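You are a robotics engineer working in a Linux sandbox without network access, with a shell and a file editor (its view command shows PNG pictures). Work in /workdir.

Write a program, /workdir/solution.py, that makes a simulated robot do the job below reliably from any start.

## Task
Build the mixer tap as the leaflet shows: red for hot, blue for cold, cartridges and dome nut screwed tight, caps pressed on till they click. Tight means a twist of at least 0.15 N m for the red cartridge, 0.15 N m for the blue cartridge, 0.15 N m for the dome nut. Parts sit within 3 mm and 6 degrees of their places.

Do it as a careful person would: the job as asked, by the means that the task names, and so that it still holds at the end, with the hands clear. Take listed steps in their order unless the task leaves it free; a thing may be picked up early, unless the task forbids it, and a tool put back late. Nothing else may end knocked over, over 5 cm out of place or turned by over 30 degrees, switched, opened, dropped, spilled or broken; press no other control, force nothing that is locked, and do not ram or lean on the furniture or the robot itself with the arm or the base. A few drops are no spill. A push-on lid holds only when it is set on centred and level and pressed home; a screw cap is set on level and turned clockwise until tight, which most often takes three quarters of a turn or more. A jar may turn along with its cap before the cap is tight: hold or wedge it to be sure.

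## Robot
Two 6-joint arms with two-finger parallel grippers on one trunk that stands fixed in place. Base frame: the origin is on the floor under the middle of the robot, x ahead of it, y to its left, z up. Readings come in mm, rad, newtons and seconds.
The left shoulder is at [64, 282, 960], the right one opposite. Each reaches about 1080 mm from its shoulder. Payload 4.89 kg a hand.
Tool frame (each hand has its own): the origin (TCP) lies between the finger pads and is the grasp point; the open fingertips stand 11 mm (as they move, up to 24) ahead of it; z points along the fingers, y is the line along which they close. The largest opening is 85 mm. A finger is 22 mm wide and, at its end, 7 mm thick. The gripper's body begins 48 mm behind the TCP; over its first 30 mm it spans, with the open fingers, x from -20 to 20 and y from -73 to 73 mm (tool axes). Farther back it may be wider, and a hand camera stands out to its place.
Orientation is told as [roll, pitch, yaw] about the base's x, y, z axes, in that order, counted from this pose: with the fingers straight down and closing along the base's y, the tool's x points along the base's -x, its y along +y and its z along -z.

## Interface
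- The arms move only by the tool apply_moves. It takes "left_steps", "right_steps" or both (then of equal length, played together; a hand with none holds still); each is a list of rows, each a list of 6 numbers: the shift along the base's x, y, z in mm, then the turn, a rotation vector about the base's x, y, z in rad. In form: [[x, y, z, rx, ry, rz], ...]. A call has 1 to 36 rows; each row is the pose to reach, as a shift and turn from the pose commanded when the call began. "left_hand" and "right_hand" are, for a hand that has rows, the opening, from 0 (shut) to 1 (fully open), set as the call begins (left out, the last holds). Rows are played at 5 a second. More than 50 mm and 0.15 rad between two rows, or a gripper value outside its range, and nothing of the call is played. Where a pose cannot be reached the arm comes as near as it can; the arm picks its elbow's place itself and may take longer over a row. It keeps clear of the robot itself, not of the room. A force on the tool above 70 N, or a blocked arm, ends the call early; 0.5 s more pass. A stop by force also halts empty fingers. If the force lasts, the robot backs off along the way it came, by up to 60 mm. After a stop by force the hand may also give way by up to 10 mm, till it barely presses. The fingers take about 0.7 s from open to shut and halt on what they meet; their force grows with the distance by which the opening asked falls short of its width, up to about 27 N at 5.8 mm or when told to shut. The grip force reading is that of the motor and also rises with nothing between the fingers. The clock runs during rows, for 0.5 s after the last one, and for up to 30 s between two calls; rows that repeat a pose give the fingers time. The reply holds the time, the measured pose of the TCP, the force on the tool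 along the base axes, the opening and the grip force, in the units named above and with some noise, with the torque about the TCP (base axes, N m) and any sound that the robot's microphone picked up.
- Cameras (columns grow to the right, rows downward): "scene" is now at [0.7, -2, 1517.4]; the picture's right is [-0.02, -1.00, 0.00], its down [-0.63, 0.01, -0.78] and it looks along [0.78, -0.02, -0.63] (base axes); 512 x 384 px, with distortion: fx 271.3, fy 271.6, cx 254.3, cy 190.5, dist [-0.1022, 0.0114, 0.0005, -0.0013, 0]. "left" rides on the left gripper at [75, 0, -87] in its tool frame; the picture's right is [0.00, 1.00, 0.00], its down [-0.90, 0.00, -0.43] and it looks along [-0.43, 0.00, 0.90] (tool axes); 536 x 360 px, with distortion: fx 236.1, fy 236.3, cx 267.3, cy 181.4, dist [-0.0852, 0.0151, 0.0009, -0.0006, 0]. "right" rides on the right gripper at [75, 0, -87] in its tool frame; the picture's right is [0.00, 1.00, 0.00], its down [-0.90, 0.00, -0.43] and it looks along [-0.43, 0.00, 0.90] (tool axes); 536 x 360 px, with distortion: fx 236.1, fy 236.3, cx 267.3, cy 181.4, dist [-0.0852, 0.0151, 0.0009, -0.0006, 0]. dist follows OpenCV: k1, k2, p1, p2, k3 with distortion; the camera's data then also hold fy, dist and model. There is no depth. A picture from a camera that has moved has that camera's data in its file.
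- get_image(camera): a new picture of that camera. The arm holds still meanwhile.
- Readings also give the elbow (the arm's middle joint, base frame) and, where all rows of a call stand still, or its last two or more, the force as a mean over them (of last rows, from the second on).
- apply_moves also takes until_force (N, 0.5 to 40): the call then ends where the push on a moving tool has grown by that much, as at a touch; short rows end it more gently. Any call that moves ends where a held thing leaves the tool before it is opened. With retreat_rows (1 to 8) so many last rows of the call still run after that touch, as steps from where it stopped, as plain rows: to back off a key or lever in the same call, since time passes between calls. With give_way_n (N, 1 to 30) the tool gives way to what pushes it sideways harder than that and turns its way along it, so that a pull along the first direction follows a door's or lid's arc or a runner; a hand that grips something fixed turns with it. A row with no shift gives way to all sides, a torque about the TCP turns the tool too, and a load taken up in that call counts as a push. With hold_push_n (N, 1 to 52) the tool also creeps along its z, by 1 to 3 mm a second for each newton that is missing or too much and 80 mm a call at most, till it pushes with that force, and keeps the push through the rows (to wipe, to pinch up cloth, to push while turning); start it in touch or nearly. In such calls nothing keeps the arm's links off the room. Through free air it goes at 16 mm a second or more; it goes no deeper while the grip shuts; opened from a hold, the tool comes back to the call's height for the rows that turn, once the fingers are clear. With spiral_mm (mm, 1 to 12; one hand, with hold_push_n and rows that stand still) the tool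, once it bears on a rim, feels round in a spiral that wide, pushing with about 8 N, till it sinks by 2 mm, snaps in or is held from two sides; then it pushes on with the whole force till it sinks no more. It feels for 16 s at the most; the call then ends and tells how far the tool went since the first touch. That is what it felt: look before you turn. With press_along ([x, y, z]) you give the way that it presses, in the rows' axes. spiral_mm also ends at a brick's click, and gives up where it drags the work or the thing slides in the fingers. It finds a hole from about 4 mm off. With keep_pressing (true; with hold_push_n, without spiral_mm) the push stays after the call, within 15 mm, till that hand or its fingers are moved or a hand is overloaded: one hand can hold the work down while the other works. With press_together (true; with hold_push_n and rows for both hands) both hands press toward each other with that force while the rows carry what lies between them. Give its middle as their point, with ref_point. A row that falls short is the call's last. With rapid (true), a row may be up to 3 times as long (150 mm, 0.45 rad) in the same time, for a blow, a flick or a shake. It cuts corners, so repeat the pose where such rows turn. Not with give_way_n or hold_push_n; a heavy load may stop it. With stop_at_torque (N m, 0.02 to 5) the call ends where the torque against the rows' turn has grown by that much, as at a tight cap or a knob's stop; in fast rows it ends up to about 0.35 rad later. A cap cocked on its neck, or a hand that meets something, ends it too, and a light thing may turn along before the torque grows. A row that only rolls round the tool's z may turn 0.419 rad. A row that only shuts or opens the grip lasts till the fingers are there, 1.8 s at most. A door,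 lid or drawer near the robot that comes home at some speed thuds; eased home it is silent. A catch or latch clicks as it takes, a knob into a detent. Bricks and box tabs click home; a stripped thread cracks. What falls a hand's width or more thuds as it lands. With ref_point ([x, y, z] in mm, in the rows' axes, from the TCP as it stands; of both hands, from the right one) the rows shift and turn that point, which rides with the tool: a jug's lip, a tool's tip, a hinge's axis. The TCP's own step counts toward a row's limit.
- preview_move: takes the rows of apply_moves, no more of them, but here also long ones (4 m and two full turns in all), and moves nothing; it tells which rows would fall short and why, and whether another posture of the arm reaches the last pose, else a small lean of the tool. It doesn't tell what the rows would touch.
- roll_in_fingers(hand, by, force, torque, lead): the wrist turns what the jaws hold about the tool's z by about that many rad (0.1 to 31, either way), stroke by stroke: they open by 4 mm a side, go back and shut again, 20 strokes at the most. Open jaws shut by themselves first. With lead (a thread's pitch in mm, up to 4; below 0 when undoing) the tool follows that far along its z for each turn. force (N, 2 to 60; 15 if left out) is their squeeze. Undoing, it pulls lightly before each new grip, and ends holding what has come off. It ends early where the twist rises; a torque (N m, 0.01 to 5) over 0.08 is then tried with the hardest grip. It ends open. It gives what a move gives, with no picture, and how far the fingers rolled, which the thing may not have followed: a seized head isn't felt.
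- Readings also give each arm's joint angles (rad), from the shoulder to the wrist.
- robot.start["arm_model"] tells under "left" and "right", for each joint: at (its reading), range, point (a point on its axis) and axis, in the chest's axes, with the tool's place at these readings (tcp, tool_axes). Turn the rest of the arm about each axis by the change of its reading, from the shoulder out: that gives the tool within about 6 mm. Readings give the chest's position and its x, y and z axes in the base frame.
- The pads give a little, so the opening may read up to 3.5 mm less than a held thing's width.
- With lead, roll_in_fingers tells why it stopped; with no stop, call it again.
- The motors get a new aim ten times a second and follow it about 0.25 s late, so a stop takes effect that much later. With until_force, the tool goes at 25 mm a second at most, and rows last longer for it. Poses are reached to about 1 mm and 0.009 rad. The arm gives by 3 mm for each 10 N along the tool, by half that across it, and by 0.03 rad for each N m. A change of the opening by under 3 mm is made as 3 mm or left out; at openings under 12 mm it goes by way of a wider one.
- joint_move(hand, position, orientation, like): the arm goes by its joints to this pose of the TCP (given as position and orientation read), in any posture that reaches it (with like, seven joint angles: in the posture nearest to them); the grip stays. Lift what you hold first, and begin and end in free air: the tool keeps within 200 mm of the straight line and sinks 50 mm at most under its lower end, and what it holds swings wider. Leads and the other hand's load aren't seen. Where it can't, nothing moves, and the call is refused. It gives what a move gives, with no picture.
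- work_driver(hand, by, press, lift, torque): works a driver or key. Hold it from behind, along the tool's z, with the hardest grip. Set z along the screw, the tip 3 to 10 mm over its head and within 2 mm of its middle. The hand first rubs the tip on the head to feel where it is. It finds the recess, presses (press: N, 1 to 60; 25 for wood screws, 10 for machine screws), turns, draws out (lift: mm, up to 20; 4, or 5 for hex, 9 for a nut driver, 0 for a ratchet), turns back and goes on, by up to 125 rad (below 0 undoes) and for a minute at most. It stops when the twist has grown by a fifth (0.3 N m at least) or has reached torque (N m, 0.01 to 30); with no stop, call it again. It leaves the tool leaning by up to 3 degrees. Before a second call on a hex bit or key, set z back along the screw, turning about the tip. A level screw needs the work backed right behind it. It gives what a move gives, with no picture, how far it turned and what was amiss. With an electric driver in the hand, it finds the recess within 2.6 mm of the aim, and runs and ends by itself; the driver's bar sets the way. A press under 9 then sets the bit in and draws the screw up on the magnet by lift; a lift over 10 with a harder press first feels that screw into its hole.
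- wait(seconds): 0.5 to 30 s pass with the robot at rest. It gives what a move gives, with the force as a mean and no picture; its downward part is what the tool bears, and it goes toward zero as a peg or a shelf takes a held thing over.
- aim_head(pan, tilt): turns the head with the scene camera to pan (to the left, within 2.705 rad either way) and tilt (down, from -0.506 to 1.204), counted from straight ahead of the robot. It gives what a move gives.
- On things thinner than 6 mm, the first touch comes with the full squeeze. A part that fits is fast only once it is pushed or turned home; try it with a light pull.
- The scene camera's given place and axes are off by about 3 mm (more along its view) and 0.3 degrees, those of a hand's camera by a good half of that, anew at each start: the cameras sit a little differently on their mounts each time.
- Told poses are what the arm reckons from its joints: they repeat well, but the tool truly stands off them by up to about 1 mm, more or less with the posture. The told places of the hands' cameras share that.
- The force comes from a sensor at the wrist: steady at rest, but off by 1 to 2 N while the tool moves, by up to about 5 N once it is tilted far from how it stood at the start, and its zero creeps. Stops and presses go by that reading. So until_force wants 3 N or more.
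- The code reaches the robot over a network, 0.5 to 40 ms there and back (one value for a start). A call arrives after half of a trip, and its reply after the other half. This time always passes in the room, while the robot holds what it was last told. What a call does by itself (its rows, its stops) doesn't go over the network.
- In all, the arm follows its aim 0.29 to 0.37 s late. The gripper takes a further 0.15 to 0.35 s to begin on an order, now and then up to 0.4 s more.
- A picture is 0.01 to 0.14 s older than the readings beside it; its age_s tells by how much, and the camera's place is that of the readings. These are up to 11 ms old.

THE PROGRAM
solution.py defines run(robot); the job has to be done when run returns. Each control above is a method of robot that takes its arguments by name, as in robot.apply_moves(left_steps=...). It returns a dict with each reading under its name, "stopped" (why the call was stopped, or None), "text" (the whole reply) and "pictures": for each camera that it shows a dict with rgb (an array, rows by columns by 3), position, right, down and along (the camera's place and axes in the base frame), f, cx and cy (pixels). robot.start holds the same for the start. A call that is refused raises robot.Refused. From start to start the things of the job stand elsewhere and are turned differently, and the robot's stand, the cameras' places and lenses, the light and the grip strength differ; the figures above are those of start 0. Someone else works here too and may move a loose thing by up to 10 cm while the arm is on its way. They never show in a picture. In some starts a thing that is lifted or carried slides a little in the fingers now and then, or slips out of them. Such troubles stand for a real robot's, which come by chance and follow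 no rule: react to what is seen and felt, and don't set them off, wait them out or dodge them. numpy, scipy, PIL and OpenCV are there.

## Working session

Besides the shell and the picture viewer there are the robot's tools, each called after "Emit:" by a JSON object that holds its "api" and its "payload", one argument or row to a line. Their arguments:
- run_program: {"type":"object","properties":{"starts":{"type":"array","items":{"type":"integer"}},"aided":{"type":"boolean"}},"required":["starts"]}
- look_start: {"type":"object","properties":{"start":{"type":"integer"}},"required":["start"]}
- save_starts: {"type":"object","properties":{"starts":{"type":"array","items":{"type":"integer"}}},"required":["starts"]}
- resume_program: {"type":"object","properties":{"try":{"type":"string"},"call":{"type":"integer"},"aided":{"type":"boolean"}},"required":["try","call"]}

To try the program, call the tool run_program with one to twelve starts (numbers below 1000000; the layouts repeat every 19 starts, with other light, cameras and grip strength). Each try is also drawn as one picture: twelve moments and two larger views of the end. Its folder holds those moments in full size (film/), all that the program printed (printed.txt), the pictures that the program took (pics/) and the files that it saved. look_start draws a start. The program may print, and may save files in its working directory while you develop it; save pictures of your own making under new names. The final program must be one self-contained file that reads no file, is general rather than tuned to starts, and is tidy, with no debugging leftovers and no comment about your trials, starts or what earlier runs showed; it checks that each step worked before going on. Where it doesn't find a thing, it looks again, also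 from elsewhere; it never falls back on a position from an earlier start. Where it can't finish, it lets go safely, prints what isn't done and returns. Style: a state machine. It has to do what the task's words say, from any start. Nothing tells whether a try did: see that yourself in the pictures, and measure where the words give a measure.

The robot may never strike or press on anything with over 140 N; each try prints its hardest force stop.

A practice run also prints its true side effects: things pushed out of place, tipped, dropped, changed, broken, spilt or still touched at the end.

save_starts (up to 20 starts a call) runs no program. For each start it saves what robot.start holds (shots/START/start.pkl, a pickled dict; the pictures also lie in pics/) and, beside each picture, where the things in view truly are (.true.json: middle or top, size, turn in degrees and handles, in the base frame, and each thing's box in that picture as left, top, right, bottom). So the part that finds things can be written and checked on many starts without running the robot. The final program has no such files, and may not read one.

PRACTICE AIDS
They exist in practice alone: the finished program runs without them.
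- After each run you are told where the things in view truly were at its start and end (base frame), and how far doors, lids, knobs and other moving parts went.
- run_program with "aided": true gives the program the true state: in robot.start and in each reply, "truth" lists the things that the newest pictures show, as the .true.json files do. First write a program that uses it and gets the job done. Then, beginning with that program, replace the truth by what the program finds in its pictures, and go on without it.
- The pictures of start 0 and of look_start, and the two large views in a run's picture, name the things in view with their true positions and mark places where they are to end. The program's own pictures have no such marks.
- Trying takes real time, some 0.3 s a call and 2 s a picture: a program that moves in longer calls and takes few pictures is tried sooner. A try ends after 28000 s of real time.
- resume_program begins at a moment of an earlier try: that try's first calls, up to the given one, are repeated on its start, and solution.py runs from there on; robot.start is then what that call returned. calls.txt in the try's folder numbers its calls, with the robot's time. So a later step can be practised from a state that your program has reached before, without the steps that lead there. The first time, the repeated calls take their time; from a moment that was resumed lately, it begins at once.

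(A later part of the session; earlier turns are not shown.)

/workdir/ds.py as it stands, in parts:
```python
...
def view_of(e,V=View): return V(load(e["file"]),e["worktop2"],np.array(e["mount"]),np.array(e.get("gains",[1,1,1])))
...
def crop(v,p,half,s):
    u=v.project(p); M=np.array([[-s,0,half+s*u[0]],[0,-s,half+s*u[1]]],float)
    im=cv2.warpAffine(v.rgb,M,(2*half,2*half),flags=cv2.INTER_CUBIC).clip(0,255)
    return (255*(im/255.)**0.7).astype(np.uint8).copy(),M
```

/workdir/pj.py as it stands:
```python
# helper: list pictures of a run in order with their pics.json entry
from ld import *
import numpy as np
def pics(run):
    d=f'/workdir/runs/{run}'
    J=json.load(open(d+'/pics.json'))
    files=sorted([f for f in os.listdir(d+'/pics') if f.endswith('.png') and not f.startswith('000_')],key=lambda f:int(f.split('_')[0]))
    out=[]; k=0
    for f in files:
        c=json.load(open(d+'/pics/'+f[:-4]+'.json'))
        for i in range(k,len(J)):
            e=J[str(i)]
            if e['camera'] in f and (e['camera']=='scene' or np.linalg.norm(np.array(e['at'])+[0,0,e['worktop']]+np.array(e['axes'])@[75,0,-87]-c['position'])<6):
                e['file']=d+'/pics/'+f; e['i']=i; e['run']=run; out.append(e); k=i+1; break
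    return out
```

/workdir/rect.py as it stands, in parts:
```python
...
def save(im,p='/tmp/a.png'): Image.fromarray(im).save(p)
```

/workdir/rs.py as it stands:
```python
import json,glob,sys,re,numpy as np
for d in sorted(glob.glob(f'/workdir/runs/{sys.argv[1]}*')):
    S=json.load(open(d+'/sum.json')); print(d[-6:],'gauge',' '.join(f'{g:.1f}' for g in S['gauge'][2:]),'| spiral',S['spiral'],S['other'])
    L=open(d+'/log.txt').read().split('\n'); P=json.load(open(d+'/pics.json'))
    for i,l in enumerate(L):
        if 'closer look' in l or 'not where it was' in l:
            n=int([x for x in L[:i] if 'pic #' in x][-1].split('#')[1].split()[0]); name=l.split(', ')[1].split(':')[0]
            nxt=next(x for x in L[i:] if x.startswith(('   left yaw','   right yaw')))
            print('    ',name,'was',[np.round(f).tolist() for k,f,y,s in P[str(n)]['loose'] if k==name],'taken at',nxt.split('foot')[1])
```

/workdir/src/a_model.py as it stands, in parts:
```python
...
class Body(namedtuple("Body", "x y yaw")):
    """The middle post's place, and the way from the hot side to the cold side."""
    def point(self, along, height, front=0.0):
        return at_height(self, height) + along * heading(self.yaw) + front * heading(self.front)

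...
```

Emit:
{"api": "run_program", "payload": {
  "starts": [56,57,58,59,60,61,62,63,64,65,66,67],
  "aided": false
}}

```text
start 56: the program ran to its end; ended at 1446 s after 637 calls; force stops 0; side effects: none; picture: runs/026_start56/film.png
truly, at the start (base frame, mm): mixer body middle [812.0, -16.0, 912.0], turned -93.0 degrees; rubber seal middle [719.0, -192.0, 868.0], turned 179.0 degrees; chrome cover middle [745.0, 320.0, 878.0], turned 180.0 degrees; tap handle middle [835.0, 320.0, 875.0], turned 180.0 degrees; glide ring middle [779.0, -198.0, 874.0], turned 179.0 degrees; rubber seal middle [718.0, -247.0, 868.0], turned 179.0 degrees; chrome cover middle [745.0, 160.0, 878.0], turned 180.0 degrees; tap handle middle [835.0, 160.0, 875.0], turned 180.0 degrees; glide ring middle [777.0, -268.0, 874.0], turned 179.0 degrees; swivel spout middle [837.0, -299.0, 899.0], turned 179.0 degrees; red cartridge middle [835.0, 240.0, 897.0], turned 180.0 degrees; red handle cap middle [716.0, -362.0, 870.0], turned 179.0 degrees; blue cartridge middle [745.0, 240.0, 897.0], turned 180.0 degrees; blue handle cap middle [717.0, -307.0, 870.0], turned 179.0 degrees; dome nut middle [776.0, -338.0, 875.0], turned 179.0 degrees; teal tray middle [782.0, -279.0, 881.0], turned -91.0 degrees
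truly, at the end (base frame, mm): mixer body middle [812.0, -16.0, 912.0], turned -93.0 degrees; chrome cover middle [843.0, -92.0, 924.0], turned 130.0 degrees; tap handle middle [844.0, -92.0, 949.0], turned 135.0 degrees; glide ring middle [847.0, -18.0, 950.0], turned 148.0 degrees; chrome cover middle [851.0, 57.0, 924.0], turned 161.0 degrees; tap handle middle [851.0, 57.0, 949.0], turned 176.0 degrees; glide ring middle [848.0, -18.0, 909.0], turned -132.0 degrees; swivel spout middle [781.0, -14.0, 944.0], turned -94.0 degrees; red cartridge middle [851.0, 57.0, 936.0], turned -161.0 degrees; red handle cap middle [851.0, 57.0, 967.0], turned -152.0 degrees; blue cartridge middle [843.0, -93.0, 936.0], turned -163.0 degrees; blue handle cap middle [843.0, -93.0, 967.0], turned 167.0 degrees; dome nut middle [847.0, -18.0, 964.0], turned -164.0 degrees; kitchen scale middle [800.0, 480.0, 869.0], turned -90.0 degrees; teal tray middle [782.0, -279.0, 881.0], turned -91.0 degrees
truly, parts that move: kitchen scale tare button slides from 0 (shut) to 2 (open) mm: -0 at the start, -0 to -0 on the way, -0 at the end; top drawer slides from 0 (shut) to 515 (open) mm: -0 at the start, -0 to -0 on the way, -0 at the end
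Step 5, chrome cover: it slipped out of the fingers
Step 14, dome nut: it slipped out of the fingers
The tap is built.

start 57: the program ran to its end; ended at 1202 s after 531 calls; force stops 0; side effects: none; picture: runs/026_start57/film.png
truly, at the start (base frame, mm): mixer body middle [787.0, -81.0, 912.0], turned -3.0 degrees; rubber seal middle [724.0, -235.0, 868.0], turned 180.0 degrees; chrome cover middle [745.0, 270.0, 878.0], turned 180.0 degrees; tap handle middle [835.0, 270.0, 875.0], turned 180.0 degrees; glide ring middle [784.0, -240.0, 874.0], turned 180.0 degrees; rubber seal middle [723.0, -290.0, 868.0], turned 180.0 degrees; chrome cover middle [745.0, 110.0, 878.0], turned 180.0 degrees; tap handle middle [835.0, 110.0, 875.0], turned 180.0 degrees; glide ring middle [783.0, -310.0, 874.0], turned 180.0 degrees; swivel spout middle [843.0, -339.0, 899.0], turned 180.0 degrees; red cartridge middle [835.0, 190.0, 897.0], turned 180.0 degrees; red handle cap middle [723.0, -405.0, 870.0], turned 180.0 degrees; blue cartridge middle [745.0, 190.0, 897.0], turned 180.0 degrees; blue handle cap middle [723.0, -350.0, 870.0], turned 180.0 degrees; dome nut middle [783.0, -380.0, 875.0], turned 180.0 degrees; kitchen scale tare button middle [714.0, 375.0, 879.0], slid to -0.0 (shut 0.0, open 2.0)
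truly, at the end (base frame, mm): mixer body middle [787.0, -81.0, 912.0], turned -3.0 degrees; chrome cover middle [864.0, -50.0, 924.0], turned 160.0 degrees; tap handle middle [714.0, -42.0, 949.0], turned 131.0 degrees; glide ring middle [789.0, -46.0, 909.0], turned -160.0 degrees; chrome cover middle [714.0, -42.0, 924.0], turned 170.0 degrees; tap handle middle [864.0, -50.0, 949.0], turned 176.0 degrees; glide ring middle [788.0, -46.0, 950.0], turned -110.0 degrees; swivel spout middle [785.0, -113.0, 944.0], turned -3.0 degrees; red cartridge middle [714.0, -42.0, 936.0], turned -173.0 degrees; red handle cap middle [714.0, -42.0, 967.0], turned -148.0 degrees; blue cartridge middle [864.0, -51.0, 936.0], turned 175.0 degrees; blue handle cap middle [864.0, -51.0, 967.0], turned -149.0 degrees; dome nut middle [789.0, -46.0, 964.0], turned -144.0 degrees; kitchen scale middle [800.0, 430.0, 869.0], turned -90.0 degrees; teal tray middle [788.0, -320.0, 881.0], turned -90.0 degrees; potato middle [760.0, 640.0, 886.0], turned 180.0 degrees
truly, parts that move: kitchen scale tare button slides from 0 (shut) to 2 (open) mm: -0 at the start, -0 to -0 on the way, -0 at the end; kettle switch turns from 0 (shut) to 14 (open) degrees: 0 at the start, 0 to 0 on the way, 0 at the end; top drawer slides from 0 (shut) to 515 (open) mm: -0 at the start, -0 to -0 on the way, -0 at the end
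Step 1, rubber seal: it is not there on a closer look
The tap is built.

start 58: the program ran to its end; ended at 1229 s after 530 calls; force stops 0; side effects: none; picture: runs/026_start58/film.png
truly, at the start (base frame, mm): mixer body middle [756.0, -18.0, 912.0], turned -95.0 degrees; rubber seal middle [675.0, -195.0, 868.0], turned 180.0 degrees; chrome cover middle [695.0, 320.0, 878.0], turned 180.0 degrees; tap handle middle [785.0, 320.0, 875.0], turned 180.0 degrees; glide ring middle [735.0, -200.0, 874.0], turned 180.0 degrees; rubber seal middle [675.0, -250.0, 868.0], turned 180.0 degrees; chrome cover middle [695.0, 160.0, 878.0], turned 180.0 degrees; tap handle middle [785.0, 160.0, 875.0], turned 180.0 degrees; glide ring middle [735.0, -270.0, 874.0], turned 180.0 degrees; swivel spout middle [795.0, -299.0, 899.0], turned 180.0 degrees; red cartridge middle [785.0, 240.0, 897.0], turned 180.0 degrees; red handle cap middle [675.0, -365.0, 870.0], turned 180.0 degrees; blue cartridge middle [695.0, 240.0, 897.0], turned 180.0 degrees; blue handle cap middle [675.0, -310.0, 870.0], turned 180.0 degrees; dome nut middle [735.0, -340.0, 875.0], turned 180.0 degrees; kitchen scale tare button middle [664.0, 425.0, 879.0], slid to -0.0 (shut 0.0, open 2.0)
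truly, at the end (base frame, mm): mixer body middle [756.0, -17.0, 912.0], turned -96.0 degrees; chrome cover middle [783.0, -94.0, 924.0], turned 140.0 degrees; tap handle middle [798.0, 55.0, 949.0], turned 130.0 degrees; glide ring middle [791.0, -20.0, 909.0], turned -141.0 degrees; chrome cover middle [799.0, 55.0, 924.0], turned 151.0 degrees; tap handle middle [784.0, -95.0, 949.0], turned 175.0 degrees; glide ring middle [791.0, -21.0, 950.0], turned -171.0 degrees; swivel spout middle [725.0, -14.0, 944.0], turned -96.0 degrees; red cartridge middle [798.0, 54.0, 936.0], turned -166.0 degrees; red handle cap middle [798.0, 54.0, 967.0], turned 156.0 degrees; blue cartridge middle [784.0, -95.0, 936.0], turned 127.0 degrees; blue handle cap middle [784.0, -95.0, 967.0], turned -170.0 degrees; dome nut middle [791.0, -20.0, 964.0], turned 35.0 degrees; kitchen scale middle [750.0, 480.0, 869.0], turned -90.0 degrees; teal tray middle [740.0, -280.0, 881.0], turned -90.0 degrees; green tray middle [740.0, 240.0, 866.0], turned -90.0 degrees
truly, parts that move: kitchen scale tare button slides from 0 (shut) to 2 (open) mm: -0 at the start, -0 to -0 on the way, -0 at the end; top drawer slides from 0 (shut) to 515 (open) mm: -0 at the start, -0 to -0 on the way, -0 at the end
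Step 9, red handle cap: the fingers did not get it
Step 9, red handle cap: it is not where it was
The tap is built.

start 59: the program ran to its end; ended at 1213 s after 507 calls; force stops 0; side effects: none; picture: runs/026_start59/film.png
truly, at the start (base frame, mm): mixer body middle [676.0, -74.0, 912.0], turned -175.0 degrees; rubber seal middle [616.0, -236.0, 868.0], turned 179.0 degrees; chrome cover middle [637.0, 281.0, 878.0], turned -180.0 degrees; tap handle middle [727.0, 282.0, 875.0], turned -180.0 degrees; glide ring middle [675.0, -243.0, 874.0], turned 179.0 degrees; rubber seal middle [614.0, -291.0, 868.0], turned 179.0 degrees; chrome cover middle [638.0, 121.0, 878.0], turned -180.0 degrees; tap handle middle [728.0, 122.0, 875.0], turned -180.0 degrees; glide ring middle [674.0, -313.0, 874.0], turned 179.0 degrees; swivel spout middle [733.0, -343.0, 899.0], turned 179.0 degrees; red cartridge middle [727.0, 202.0, 897.0], turned -180.0 degrees; red handle cap middle [611.0, -406.0, 870.0], turned 179.0 degrees; blue cartridge middle [637.0, 201.0, 897.0], turned -180.0 degrees; blue handle cap middle [613.0, -351.0, 870.0], turned 179.0 degrees; dome nut middle [672.0, -383.0, 875.0], turned 179.0 degrees; teal tray middle [678.0, -323.0, 881.0], turned -91.0 degrees
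truly, at the end (base frame, mm): mixer body middle [676.0, -74.0, 912.0], turned -176.0 degrees; chrome cover middle [605.0, -115.0, 924.0], turned 151.0 degrees; tap handle middle [604.0, -114.0, 949.0], turned 139.0 degrees; glide ring middle [679.0, -109.0, 909.0], turned -174.0 degrees; chrome cover middle [753.0, -102.0, 924.0], turned 160.0 degrees; tap handle middle [753.0, -102.0, 949.0], turned 140.0 degrees; glide ring middle [678.0, -109.0, 950.0], turned -102.0 degrees; swivel spout middle [673.0, -42.0, 944.0], turned -175.0 degrees; red handle cap middle [753.0, -103.0, 967.0], turned -159.0 degrees; blue cartridge middle [604.0, -114.0, 936.0], turned 177.0 degrees; blue handle cap middle [604.0, -114.0, 967.0], turned -148.0 degrees; dome nut middle [679.0, -108.0, 964.0], turned -140.0 degrees; kitchen scale middle [700.0, 430.0, 869.0], turned -90.0 degrees; teal tray middle [678.0, -323.0, 881.0], turned -91.0 degrees; potato middle [660.0, 640.0, 886.0], turned 180.0 degrees; green tray middle [682.0, 201.0, 866.0], turned -90.0 degrees
truly, parts that move: kitchen scale tare button slides from 0 (shut) to 2 (open) mm: -0 at the start, -0 to -0 on the way, -0 at the end
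The tap is built.

start 60: the program ran to its end; ended at 1161 s after 493 calls; force stops 0; side effects: none; picture: runs/026_start60/film.png
truly, at the start (base frame, mm): mixer body middle [756.0, 78.0, 912.0], turned -88.0 degrees; rubber seal middle [673.0, -98.0, 868.0], turned 178.0 degrees; chrome cover middle [688.0, 411.0, 878.0], turned -179.0 degrees; tap handle middle [778.0, 414.0, 875.0], turned -179.0 degrees; glide ring middle [733.0, -105.0, 874.0], turned 178.0 degrees; rubber seal middle [671.0, -153.0, 868.0], turned 178.0 degrees; chrome cover middle [692.0, 252.0, 878.0], turned -179.0 degrees; tap handle middle [782.0, 254.0, 875.0], turned -179.0 degrees; glide ring middle [730.0, -175.0, 874.0], turned 178.0 degrees; swivel spout middle [789.0, -207.0, 899.0], turned 178.0 degrees; red cartridge middle [780.0, 334.0, 897.0], turned -179.0 degrees; red handle cap middle [666.0, -268.0, 870.0], turned 178.0 degrees; blue cartridge middle [690.0, 332.0, 897.0], turned -179.0 degrees; blue handle cap middle [668.0, -213.0, 870.0], turned 178.0 degrees; dome nut middle [727.0, -245.0, 875.0], turned 178.0 degrees; teal tray middle [735.0, -186.0, 881.0], turned -92.0 degrees
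truly, at the end (base frame, mm): mixer body middle [756.0, 78.0, 912.0], turned -88.0 degrees; chrome cover middle [794.0, 6.0, 924.0], turned 141.0 degrees; tap handle middle [789.0, 155.0, 949.0], turned -177.0 degrees; glide ring middle [791.0, 79.0, 909.0], turned 157.0 degrees; chrome cover middle [789.0, 155.0, 924.0], turned 152.0 degrees; tap handle middle [794.0, 4.0, 949.0], turned -178.0 degrees; glide ring middle [791.0, 80.0, 950.0], turned -173.0 degrees; swivel spout middle [724.0, 78.0, 944.0], turned -89.0 degrees; red handle cap middle [789.0, 155.0, 967.0], turned -151.0 degrees; blue handle cap middle [793.0, 5.0, 967.0], turned -157.0 degrees; dome nut middle [791.0, 80.0, 964.0], turned -145.0 degrees; green tray middle [735.0, 333.0, 866.0], turned -89.0 degrees; kitchen scale middle [750.0, 580.0, 869.0], turned -90.0 degrees
truly, parts that move: kitchen scale tare button slides from 0 (shut) to 2 (open) mm: -0 at the start, -0 to -0 on the way, -0 at the end
Step 12, swivel spout: it is not where it was
The tap is built.

start 61: the program ran to its end; ended at 1148 s after 488 calls; force stops 0; side effects: none; picture: runs/026_start61/film.png
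truly, at the start (base frame, mm): mixer body middle [751.0, -114.0, 912.0], turned -92.0 degrees; rubber seal middle [670.0, -309.0, 868.0], turned 178.0 degrees; chrome cover middle [695.0, 220.0, 878.0], turned 180.0 degrees; tap handle middle [785.0, 220.0, 875.0], turned 180.0 degrees; glide ring middle [730.0, -316.0, 874.0], turned 178.0 degrees; rubber seal middle [668.0, -364.0, 868.0], turned 178.0 degrees; chrome cover middle [695.0, 60.0, 878.0], turned 180.0 degrees; tap handle middle [785.0, 60.0, 875.0], turned 180.0 degrees; glide ring middle [728.0, -386.0, 874.0], turned 178.0 degrees; swivel spout middle [787.0, -417.0, 899.0], turned 178.0 degrees; red cartridge middle [785.0, 140.0, 897.0], turned 180.0 degrees; red handle cap middle [665.0, -479.0, 870.0], turned 178.0 degrees; blue cartridge middle [695.0, 140.0, 897.0], turned 180.0 degrees; blue handle cap middle [666.0, -424.0, 870.0], turned 178.0 degrees; dome nut middle [725.0, -456.0, 875.0], turned 178.0 degrees; teal tray middle [732.0, -396.0, 881.0], turned -92.0 degrees
truly, at the end (base frame, mm): mixer body middle [751.0, -114.0, 912.0], turned -92.0 degrees; chrome cover middle [784.0, -189.0, 924.0], turned 158.0 degrees; tap handle middle [788.0, -39.0, 949.0], turned 178.0 degrees; glide ring middle [787.0, -114.0, 909.0], turned -133.0 degrees; chrome cover middle [788.0, -40.0, 924.0], turned 169.0 degrees; tap handle middle [784.0, -189.0, 949.0], turned 134.0 degrees; swivel spout middle [720.0, -113.0, 944.0], turned -92.0 degrees; red cartridge middle [788.0, -40.0, 936.0], turned -164.0 degrees; red handle cap middle [788.0, -40.0, 967.0], turned -146.0 degrees; blue cartridge middle [784.0, -190.0, 936.0], turned 166.0 degrees; dome nut middle [786.0, -115.0, 964.0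], turned -155.0 degrees; teal tray middle [732.0, -396.0, 881.0], turned -92.0 degrees; potato middle [710.0, 590.0, 886.0], turned 180.0 degrees; kitchen scale middle [750.0, 380.0, 869.0], turned -90.0 degrees
truly, parts that move: kitchen scale tare button slides from 0 (shut) to 2 (open) mm: -0 at the start, -0 to -0 on the way, -0 at the end; kettle switch turns from 0 (shut) to 14 (open) degrees: 0 at the start, 0 to 0 on the way, 0 at the end; kettle lid turns from 0 (shut) to 82 (open) degrees: -0 at the start, -0 to -0 on the way, -0 at the end; top drawer slides from 0 (shut) to 515 (open) mm: -0 at the start, -0 to -0 on the way, -0 at the end
The tap is built.

start 62: the program ran to its end; ended at 1179 s after 496 calls; force stops 0; side effects: none; picture: runs/026_start62/film.png
truly, at the start (base frame, mm): mixer body middle [722.0, -67.0, 912.0], turned -88.0 degrees; rubber seal middle [667.0, -258.0, 868.0], turned -179.0 degrees; chrome cover middle [695.0, 270.0, 878.0], turned -180.0 degrees; tap handle middle [785.0, 270.0, 875.0], turned -180.0 degrees; glide ring middle [727.0, -262.0, 874.0], turned -179.0 degrees; rubber seal middle [667.0, -313.0, 868.0], turned -179.0 degrees; chrome cover middle [695.0, 110.0, 878.0], turned -180.0 degrees; tap handle middle [785.0, 110.0, 875.0], turned -180.0 degrees; glide ring middle [728.0, -332.0, 874.0], turned -179.0 degrees; swivel spout middle [788.0, -360.0, 899.0], turned -179.0 degrees; red cartridge middle [785.0, 190.0, 897.0], turned 180.0 degrees; red handle cap middle [669.0, -428.0, 870.0], turned -179.0 degrees; blue cartridge middle [695.0, 190.0, 897.0], turned 180.0 degrees; blue handle cap middle [668.0, -373.0, 870.0], turned -179.0 degrees; dome nut middle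 [729.0, -402.0, 875.0], turned -179.0 degrees; kitchen scale tare button middle [664.0, 375.0, 879.0], slid to -0.0 (shut 0.0, open 2.0)
truly, at the end (base frame, mm): mixer body middle [722.0, -67.0, 912.0], turned -88.0 degrees; chrome cover middle [761.0, -140.0, 924.0], turned 140.0 degrees; tap handle middle [754.0, 9.0, 949.0], turned 137.0 degrees; glide ring middle [758.0, -66.0, 909.0], turned -129.0 degrees; chrome cover middle [755.0, 10.0, 924.0], turned -180.0 degrees; tap handle middle [761.0, -140.0, 949.0], turned -178.0 degrees; glide ring middle [757.0, -66.0, 950.0], turned -159.0 degrees; swivel spout middle [691.0, -67.0, 944.0], turned -89.0 degrees; red cartridge middle [754.0, 9.0, 936.0], turned -164.0 degrees; red handle cap middle [754.0, 9.0, 967.0], turned -144.0 degrees; blue handle cap middle [760.0, -141.0, 967.0], turned -158.0 degrees; dome nut middle [757.0, -66.0, 964.0], turned -146.0 degrees; kitchen scale middle [750.0, 430.0, 869.0], turned -90.0 degrees; teal tray middle [733.0, -342.0, 881.0], turned -89.0 degrees; potato middle [710.0, 640.0, 886.0], turned -180.0 degrees
truly, parts that move: kitchen scale tare button slides from 0 (shut) to 2 (open) mm: -0 at the start, -0 to -0 on the way, -0 at the end
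The tap is built.

start 63: the program ran to its end; ended at 1165 s after 498 calls; force stops 0; side effects: none; picture: runs/026_start63/film.png
truly, at the start (base frame, mm): mixer body middle [752.0, -9.0, 912.0], turned -89.0 degrees; rubber seal middle [675.0, -195.0, 868.0], turned 180.0 degrees; chrome cover middle [685.0, 324.0, 878.0], turned 179.0 degrees; tap handle middle [775.0, 322.0, 875.0], turned 179.0 degrees; glide ring middle [735.0, -201.0, 874.0], turned 180.0 degrees; rubber seal middle [675.0, -250.0, 868.0], turned 180.0 degrees; chrome cover middle [683.0, 164.0, 878.0], turned 179.0 degrees; tap handle middle [773.0, 163.0, 875.0], turned 179.0 degrees; glide ring middle [735.0, -271.0, 874.0], turned 180.0 degrees; swivel spout middle [795.0, -300.0, 899.0], turned 180.0 degrees; red cartridge middle [774.0, 242.0, 897.0], turned 179.0 degrees; red handle cap middle [674.0, -365.0, 870.0], turned 180.0 degrees; blue cartridge middle [684.0, 244.0, 897.0], turned 179.0 degrees; blue handle cap middle [674.0, -310.0, 870.0], turned 180.0 degrees; dome nut middle [734.0, -341.0, 875.0], turned 180.0 degrees; green tray middle [729.0, 243.0, 866.0], turned -91.0 degrees
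truly, at the end (base frame, mm): mixer body middle [752.0, -9.0, 912.0], turned -89.0 degrees; chrome cover middle [788.0, -83.0, 924.0], turned 139.0 degrees; tap handle middle [786.0, 66.0, 949.0], turned -179.0 degrees; glide ring middle [787.0, -8.0, 909.0], turned -142.0 degrees; chrome cover middle [786.0, 67.0, 924.0], turned 160.0 degrees; tap handle middle [788.0, -84.0, 949.0], turned -179.0 degrees; glide ring middle [787.0, -8.0, 950.0], turned -170.0 degrees; swivel spout middle [720.0, -9.0, 944.0], turned -89.0 degrees; red cartridge middle [786.0, 67.0, 936.0], turned -4.0 degrees; red handle cap middle [786.0, 67.0, 967.0], turned -136.0 degrees; blue cartridge middle [788.0, -83.0, 936.0], turned -174.0 degrees; blue handle cap middle [788.0, -83.0, 967.0], turned -160.0 degrees; dome nut middle [787.0, -8.0, 964.0], turned -153.0 degrees; kitchen scale middle [750.0, 480.0, 869.0], turned -90.0 degrees; teal tray middle [740.0, -281.0, 881.0], turned -90.0 degrees; green tray middle [729.0, 243.0, 866.0], turned -91.0 degrees
truly, parts that move: kitchen scale tare button slides from 0 (shut) to 2 (open) mm: -0 at the start, -0 to -0 on the way, -0 at the end
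The tap is built.

start 64: the program ran to its end; ended at 1143 s after 491 calls; force stops 0; side effects: none; picture: runs/026_start64/film.png
truly, at the start (base frame, mm): mixer body middle [656.0, -205.0, 912.0], turned 2.0 degrees; rubber seal middle [625.0, -345.0, 868.0], turned 180.0 degrees; chrome cover middle [645.0, 170.0, 878.0], turned -180.0 degrees; tap handle middle [735.0, 170.0, 875.0], turned -180.0 degrees; glide ring middle [685.0, -350.0, 874.0], turned -180.0 degrees; rubber seal middle [625.0, -400.0, 868.0], turned 180.0 degrees; chrome cover middle [645.0, 10.0, 878.0], turned -180.0 degrees; tap handle middle [735.0, 10.0, 875.0], turned -180.0 degrees; glide ring middle [685.0, -420.0, 874.0], turned -180.0 degrees; swivel spout middle [745.0, -449.0, 899.0], turned 180.0 degrees; red cartridge middle [735.0, 90.0, 897.0], turned 180.0 degrees; red handle cap middle [625.0, -515.0, 870.0], turned -180.0 degrees; blue cartridge middle [645.0, 90.0, 897.0], turned 180.0 degrees; blue handle cap middle [625.0, -460.0, 870.0], turned 180.0 degrees; dome nut middle [685.0, -490.0, 875.0], turned -180.0 degrees; teal tray middle [690.0, -430.0, 881.0], turned -90.0 degrees
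truly, at the end (base frame, mm): mixer body middle [656.0, -205.0, 912.0], turned 2.0 degrees; chrome cover middle [730.0, -167.0, 924.0], turned 150.0 degrees; tap handle middle [730.0, -168.0, 949.0], turned 138.0 degrees; glide ring middle [655.0, -170.0, 909.0], turned -170.0 degrees; chrome cover middle [580.0, -172.0, 924.0], turned 160.0 degrees; tap handle middle [580.0, -173.0, 949.0], turned 138.0 degrees; glide ring middle [654.0, -170.0, 950.0], turned -89.0 degrees; swivel spout middle [658.0, -237.0, 944.0], turned 3.0 degrees; red cartridge middle [580.0, -173.0, 936.0], turned 165.0 degrees; red handle cap middle [580.0, -173.0, 967.0], turned -154.0 degrees; blue cartridge middle [730.0, -167.0, 936.0], turned 166.0 degrees; blue handle cap middle [730.0, -167.0, 967.0], turned -155.0 degrees; dome nut middle [655.0, -170.0, 964.0], turned -144.0 degrees; potato middle [660.0, 540.0, 886.0], turned -180.0 degrees; teal tray middle [690.0, -430.0, 881.0], turned -90.0 degrees; kitchen scale middle [700.0, 330.0, 869.0], turned -90.0 degrees
truly, parts that move: kitchen scale tare button slides from 0 (shut) to 2 (open) mm: -0 at the start, -0 to -0 on the way, -0 at the end
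The tap is built.

start 65: the program ran to its end; ended at 1142 s after 488 calls; force stops 0; side effects: none; picture: runs/026_start65/film.png
truly, at the start (base frame, mm): mixer body middle [657.0, 3.0, 912.0], turned -2.0 degrees; rubber seal middle [619.0, -169.0, 868.0], turned 179.0 degrees; chrome cover middle [632.0, 351.0, 878.0], turned -179.0 degrees; tap handle middle [722.0, 353.0, 875.0], turned -179.0 degrees; glide ring middle [679.0, -175.0, 874.0], turned 179.0 degrees; rubber seal middle [618.0, -224.0, 868.0], turned 179.0 degrees; chrome cover middle [635.0, 191.0, 878.0], turned -179.0 degrees; tap handle middle [725.0, 193.0, 875.0], turned -179.0 degrees; glide ring middle [678.0, -245.0, 874.0], turned 179.0 degrees; swivel spout middle [738.0, -274.0, 899.0], turned 179.0 degrees; red cartridge middle [723.0, 273.0, 897.0], turned -179.0 degrees; red handle cap middle [617.0, -339.0, 870.0], turned 179.0 degrees; blue cartridge middle [633.0, 271.0, 897.0], turned -179.0 degrees; blue handle cap middle [618.0, -284.0, 870.0], turned 179.0 degrees; dome nut middle [678.0, -315.0, 875.0], turned 179.0 degrees; kitchen scale tare button middle [614.0, 475.0, 879.0], slid to -0.0 (shut 0.0, open 2.0)
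truly, at the end (base frame, mm): mixer body middle [657.0, 3.0, 912.0], turned -2.0 degrees; chrome cover middle [734.0, 36.0, 924.0], turned 150.0 degrees; tap handle middle [583.0, 40.0, 949.0], turned 177.0 degrees; glide ring middle [659.0, 38.0, 950.0], turned -141.0 degrees; chrome cover middle [583.0, 40.0, 924.0], turned 171.0 degrees; tap handle middle [733.0, 36.0, 949.0], turned 178.0 degrees; glide ring middle [659.0, 39.0, 909.0], turned -151.0 degrees; swivel spout middle [656.0, -28.0, 944.0], turned -2.0 degrees; red handle cap middle [583.0, 41.0, 967.0], turned -138.0 degrees; blue handle cap middle [733.0, 36.0, 967.0], turned -161.0 degrees; dome nut middle [658.0, 38.0, 964.0], turned -139.0 degrees; kitchen scale middle [700.0, 530.0, 869.0], turned -90.0 degrees; green tray middle [678.0, 272.0, 866.0], turned -89.0 degrees; teal tray middle [683.0, -255.0, 881.0], turned -91.0 degrees
truly, parts that move: kitchen scale tare button slides from 0 (shut) to 2 (open) mm: -0 at the start, -0 to -0 on the way, -0 at the end; kettle switch turns from 0 (shut) to 14 (open) degrees: 0 at the start, 0 to 0 on the way, 0 at the end; top drawer slides from 0 (shut) to 515 (open) mm: -0 at the start, -0 to -0 on the way, -0 at the end
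The tap is built.

start 66: the program ran to its end; ended at 1129 s after 484 calls; force stops 0; side effects: none; picture: runs/026_start66/film.png
truly, at the start (base frame, mm): mixer body middle [707.0, 18.0, 912.0], turned -88.0 degrees; rubber seal middle [624.0, -148.0, 868.0], turned 179.0 degrees; chrome cover middle [634.0, 366.0, 878.0], turned 179.0 degrees; tap handle middle [724.0, 365.0, 875.0], turned 179.0 degrees; glide ring middle [684.0, -154.0, 874.0], turned 179.0 degrees; rubber seal middle [623.0, -203.0, 868.0], turned 179.0 degrees; chrome cover middle [632.0, 206.0, 878.0], turned 179.0 degrees; tap handle middle [722.0, 205.0, 875.0], turned 179.0 degrees; glide ring middle [683.0, -224.0, 874.0], turned 179.0 degrees; swivel spout middle [742.0, -254.0, 899.0], turned 179.0 degrees; red cartridge middle [723.0, 285.0, 897.0], turned 179.0 degrees; red handle cap middle [621.0, -318.0, 870.0], turned 179.0 degrees; blue cartridge middle [633.0, 286.0, 897.0], turned 179.0 degrees; blue handle cap middle [622.0, -263.0, 870.0], turned 179.0 degrees; dome nut middle [682.0, -294.0, 875.0], turned 179.0 degrees; teal tray middle [688.0, -234.0, 881.0], turned -91.0 degrees
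truly, at the end (base frame, mm): mixer body middle [707.0, 18.0, 912.0], turned -89.0 degrees; chrome cover middle [744.0, -57.0, 924.0], turned 136.0 degrees; tap handle middle [741.0, 94.0, 949.0], turned -178.0 degrees; glide ring middle [743.0, 18.0, 909.0], turned -143.0 degrees; chrome cover middle [741.0, 93.0, 924.0], turned 169.0 degrees; tap handle middle [744.0, -57.0, 949.0], turned 135.0 degrees; glide ring middle [742.0, 19.0, 950.0], turned -171.0 degrees; swivel spout middle [676.0, 17.0, 944.0], turned -89.0 degrees; red cartridge middle [740.0, 94.0, 936.0], turned 137.0 degrees; red handle cap middle [740.0, 94.0, 967.0], turned -163.0 degrees; blue cartridge middle [744.0, -56.0, 936.0], turned -173.0 degrees; blue handle cap middle [744.0, -56.0, 967.0], turned 174.0 degrees; dome nut middle [742.0, 19.0, 964.0], turned -155.0 degrees; green tray middle [678.0, 285.0, 866.0], turned -91.0 degrees; kitchen scale middle [700.0, 530.0, 869.0], turned -90.0 degrees; teal tray middle [688.0, -234.0, 881.0], turned -91.0 degrees
truly, parts that move: kitchen scale tare button slides from 0 (shut) to 2 (open) mm: -0 at the start, -0 to -0 on the way, -0 at the end; kettle switch turns from 0 (shut) to 14 (open) degrees: 0 at the start, 0 to 0 on the way, 0 at the end; top drawer slides from 0 (shut) to 515 (open) mm: -0 at the start, -0 to -0 on the way, -0 at the end
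The tap is built.

start 67: the program ran to its end; ended at 1165 s after 509 calls; force stops 0; side effects: none; picture: runs/026_start67/film.png
truly, at the start (base frame, mm): mixer body middle [743.0, -14.0, 912.0], turned -88.0 degrees; rubber seal middle [675.0, -195.0, 868.0], turned 180.0 degrees; chrome cover middle [695.0, 320.0, 878.0], turned 180.0 degrees; tap handle middle [785.0, 320.0, 875.0], turned 180.0 degrees; glide ring middle [735.0, -200.0, 874.0], turned 180.0 degrees; rubber seal middle [675.0, -250.0, 868.0], turned 180.0 degrees; chrome cover middle [695.0, 160.0, 878.0], turned 180.0 degrees; tap handle middle [785.0, 160.0, 875.0], turned 180.0 degrees; glide ring middle [735.0, -270.0, 874.0], turned 180.0 degrees; swivel spout middle [795.0, -299.0, 899.0], turned 180.0 degrees; red cartridge middle [785.0, 240.0, 897.0], turned 180.0 degrees; red handle cap middle [675.0, -365.0, 870.0], turned 180.0 degrees; blue cartridge middle [695.0, 240.0, 897.0], turned 180.0 degrees; blue handle cap middle [675.0, -310.0, 870.0], turned 180.0 degrees; dome nut middle [735.0, -340.0, 875.0], turned 180.0 degrees; teal tray middle [740.0, -280.0, 881.0], turned -90.0 degrees
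truly, at the end (base frame, mm): mixer body middle [743.0, -14.0, 912.0], turned -89.0 degrees; chrome cover middle [777.0, 61.0, 924.0], turned 150.0 degrees; tap handle middle [776.0, 61.0, 949.0], turned -133.0 degrees; glide ring middle [779.0, -14.0, 909.0], turned -142.0 degrees; chrome cover middle [780.0, -89.0, 924.0], turned -180.0 degrees; tap handle middle [780.0, -89.0, 949.0], turned 137.0 degrees; glide ring middle [778.0, -13.0, 950.0], turned -170.0 degrees; swivel spout middle [712.0, -15.0, 944.0], turned -89.0 degrees; red cartridge middle [776.0, 61.0, 936.0], turned -164.0 degrees; red handle cap middle [776.0, 61.0, 967.0], turned -148.0 degrees; blue cartridge middle [780.0, -89.0, 936.0], turned 127.0 degrees; blue handle cap middle [780.0, -89.0, 967.0], turned -160.0 degrees; dome nut middle [778.0, -14.0, 964.0], turned -155.0 degrees; kitchen scale middle [750.0, 480.0, 869.0], turned -90.0 degrees; teal tray middle [740.0, -280.0, 881.0], turned -90.0 degrees; green tray middle [740.0, 240.0, 866.0], turned -90.0 degrees
truly, parts that move: kitchen scale tare button slides from 0 (shut) to 2 (open) mm: -0 at the start, -0 to -0 on the way, -0 at the end
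Step 2, rubber seal: it is not there on a closer look
The tap is built.
```

```bash
cd /workdir && python rs.py 026 | cut -c1-200; python - <<'E'
from ds import *
from PIL import Image
ims=[]
for r in ('026_start61','026_start56','026_start58'):
    P=[e for e in pics(r) if e['camera']!='scene']
    for e in P[-2:]:
        e['worktop2']=e['worktop']; v=view_of(e); b=Body(*e['body'])
        ims.append(crop(v,b.point(0,90,20),210,1.6)[0])
Image.fromarray(np.vstack([np.hstack(ims[0::2]),np.hstack(ims[1::2])])).save('pics/t.png')
E
```

```text
tart56 gauge -0.9 -0.1 -0.3 -0.4 0.3 0.2 0.3 0.3 -0.3 -0.3 0.1 0.8 0.5 1.0 | spiral [8, 10, 11] [16, 0.3, 0.4]
tart57 gauge 0.0 -1.1 -0.3 -0.5 0.2 0.3 0.4 0.3 -0.1 -0.3 0.2 1.0 1.0 1.1 | spiral [11] [15, -0.7, -0.7]
     rubber seal was [[722.0, -290.0, 4.0], [723.0, -235.0, 4.0]] taken at  [ 722.  -289.3    4. ] 0.49
tart58 gauge -0.2 0.1 -0.2 -0.5 0.1 0.0 0.2 0.2 -0.4 -0.3 0.2 0.9 1.0 0.9 | spiral [8, 12] [16, 1.2, 0.2]
     red handle cap was [[674.0, -366.0, 4.0]] taken at  [ 705.  -369.5    4. ] 0.50
tart59 gauge 0.1 0.2 -0.5 0.0 0.5 0.0 0.3 0.2 0.0 0.0 0.6 0.8 1.3 1.0 | spiral [8, 9, 10, 11, 12] [14, 0.3, 0.3]
tart60 gauge 0.0 -0.1 -0.4 -0.6 0.1 0.1 0.1 0.2 -0.4 -0.3 0.3 0.8 0.5 1.3 | spiral [7, 9] [14, 0.6, -0.8]
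     swivel spout was [[786.0, -273.0, 4.0]] taken at  [ 786.5 -273.9    4. ] 0.36
tart61 gauge 0.0 -0.1 0.0 -0.7 -0.1 0.2 -0.2 0.1 -0.5 -0.3 -0.0 0.7 0.7 1.1 | spiral [6] [14, 1.2, 1.2]
tart62 gauge 0.1 -0.1 -0.7 -0.5 0.1 0.2 0.2 0.2 -0.3 -0.2 0.2 1.0 0.8 1.1 | spiral [8, 9, 10] [14, -1.5, -0.1]
tart63 gauge 0.0 0.1 -0.9 -1.1 0.2 0.0 0.1 0.1 -0.4 -0.4 -0.0 0.7 0.8 1.2 | spiral [11] [14, 0.5, 0.9]
tart64 gauge -0.1 -0.1 -0.5 -0.5 0.3 0.1 0.3 0.4 -0.4 -0.2 0.4 0.8 0.7 0.9 | spiral [7, 9, 10, 11] [14, 0.3, -0.1]
tart65 gauge 0.0 -0.1 0.0 -0.3 -0.1 0.0 0.3 0.0 -0.3 -0.4 0.1 0.8 0.9 1.0 | spiral [6] [14, -1.1, -1.5]
tart66 gauge -0.1 0.0 -0.8 -0.6 0.0 -0.1 0.0 0.1 -0.3 -0.3 0.4 1.1 0.8 1.1 | spiral [8, 11] [15, 0.5, 0.5]
tart67 gauge -0.2 -0.2 -0.3 -0.3 0.1 -0.1 -0.1 0.3 -0.4 -0.4 -0.0 0.8 0.8 0.8 | spiral [7] [16, 1.1, 0.5]
     rubber seal was [[676.0, -249.0, 4.0]] taken at  [ 690.1 -223.5    4. ] 0.44
```

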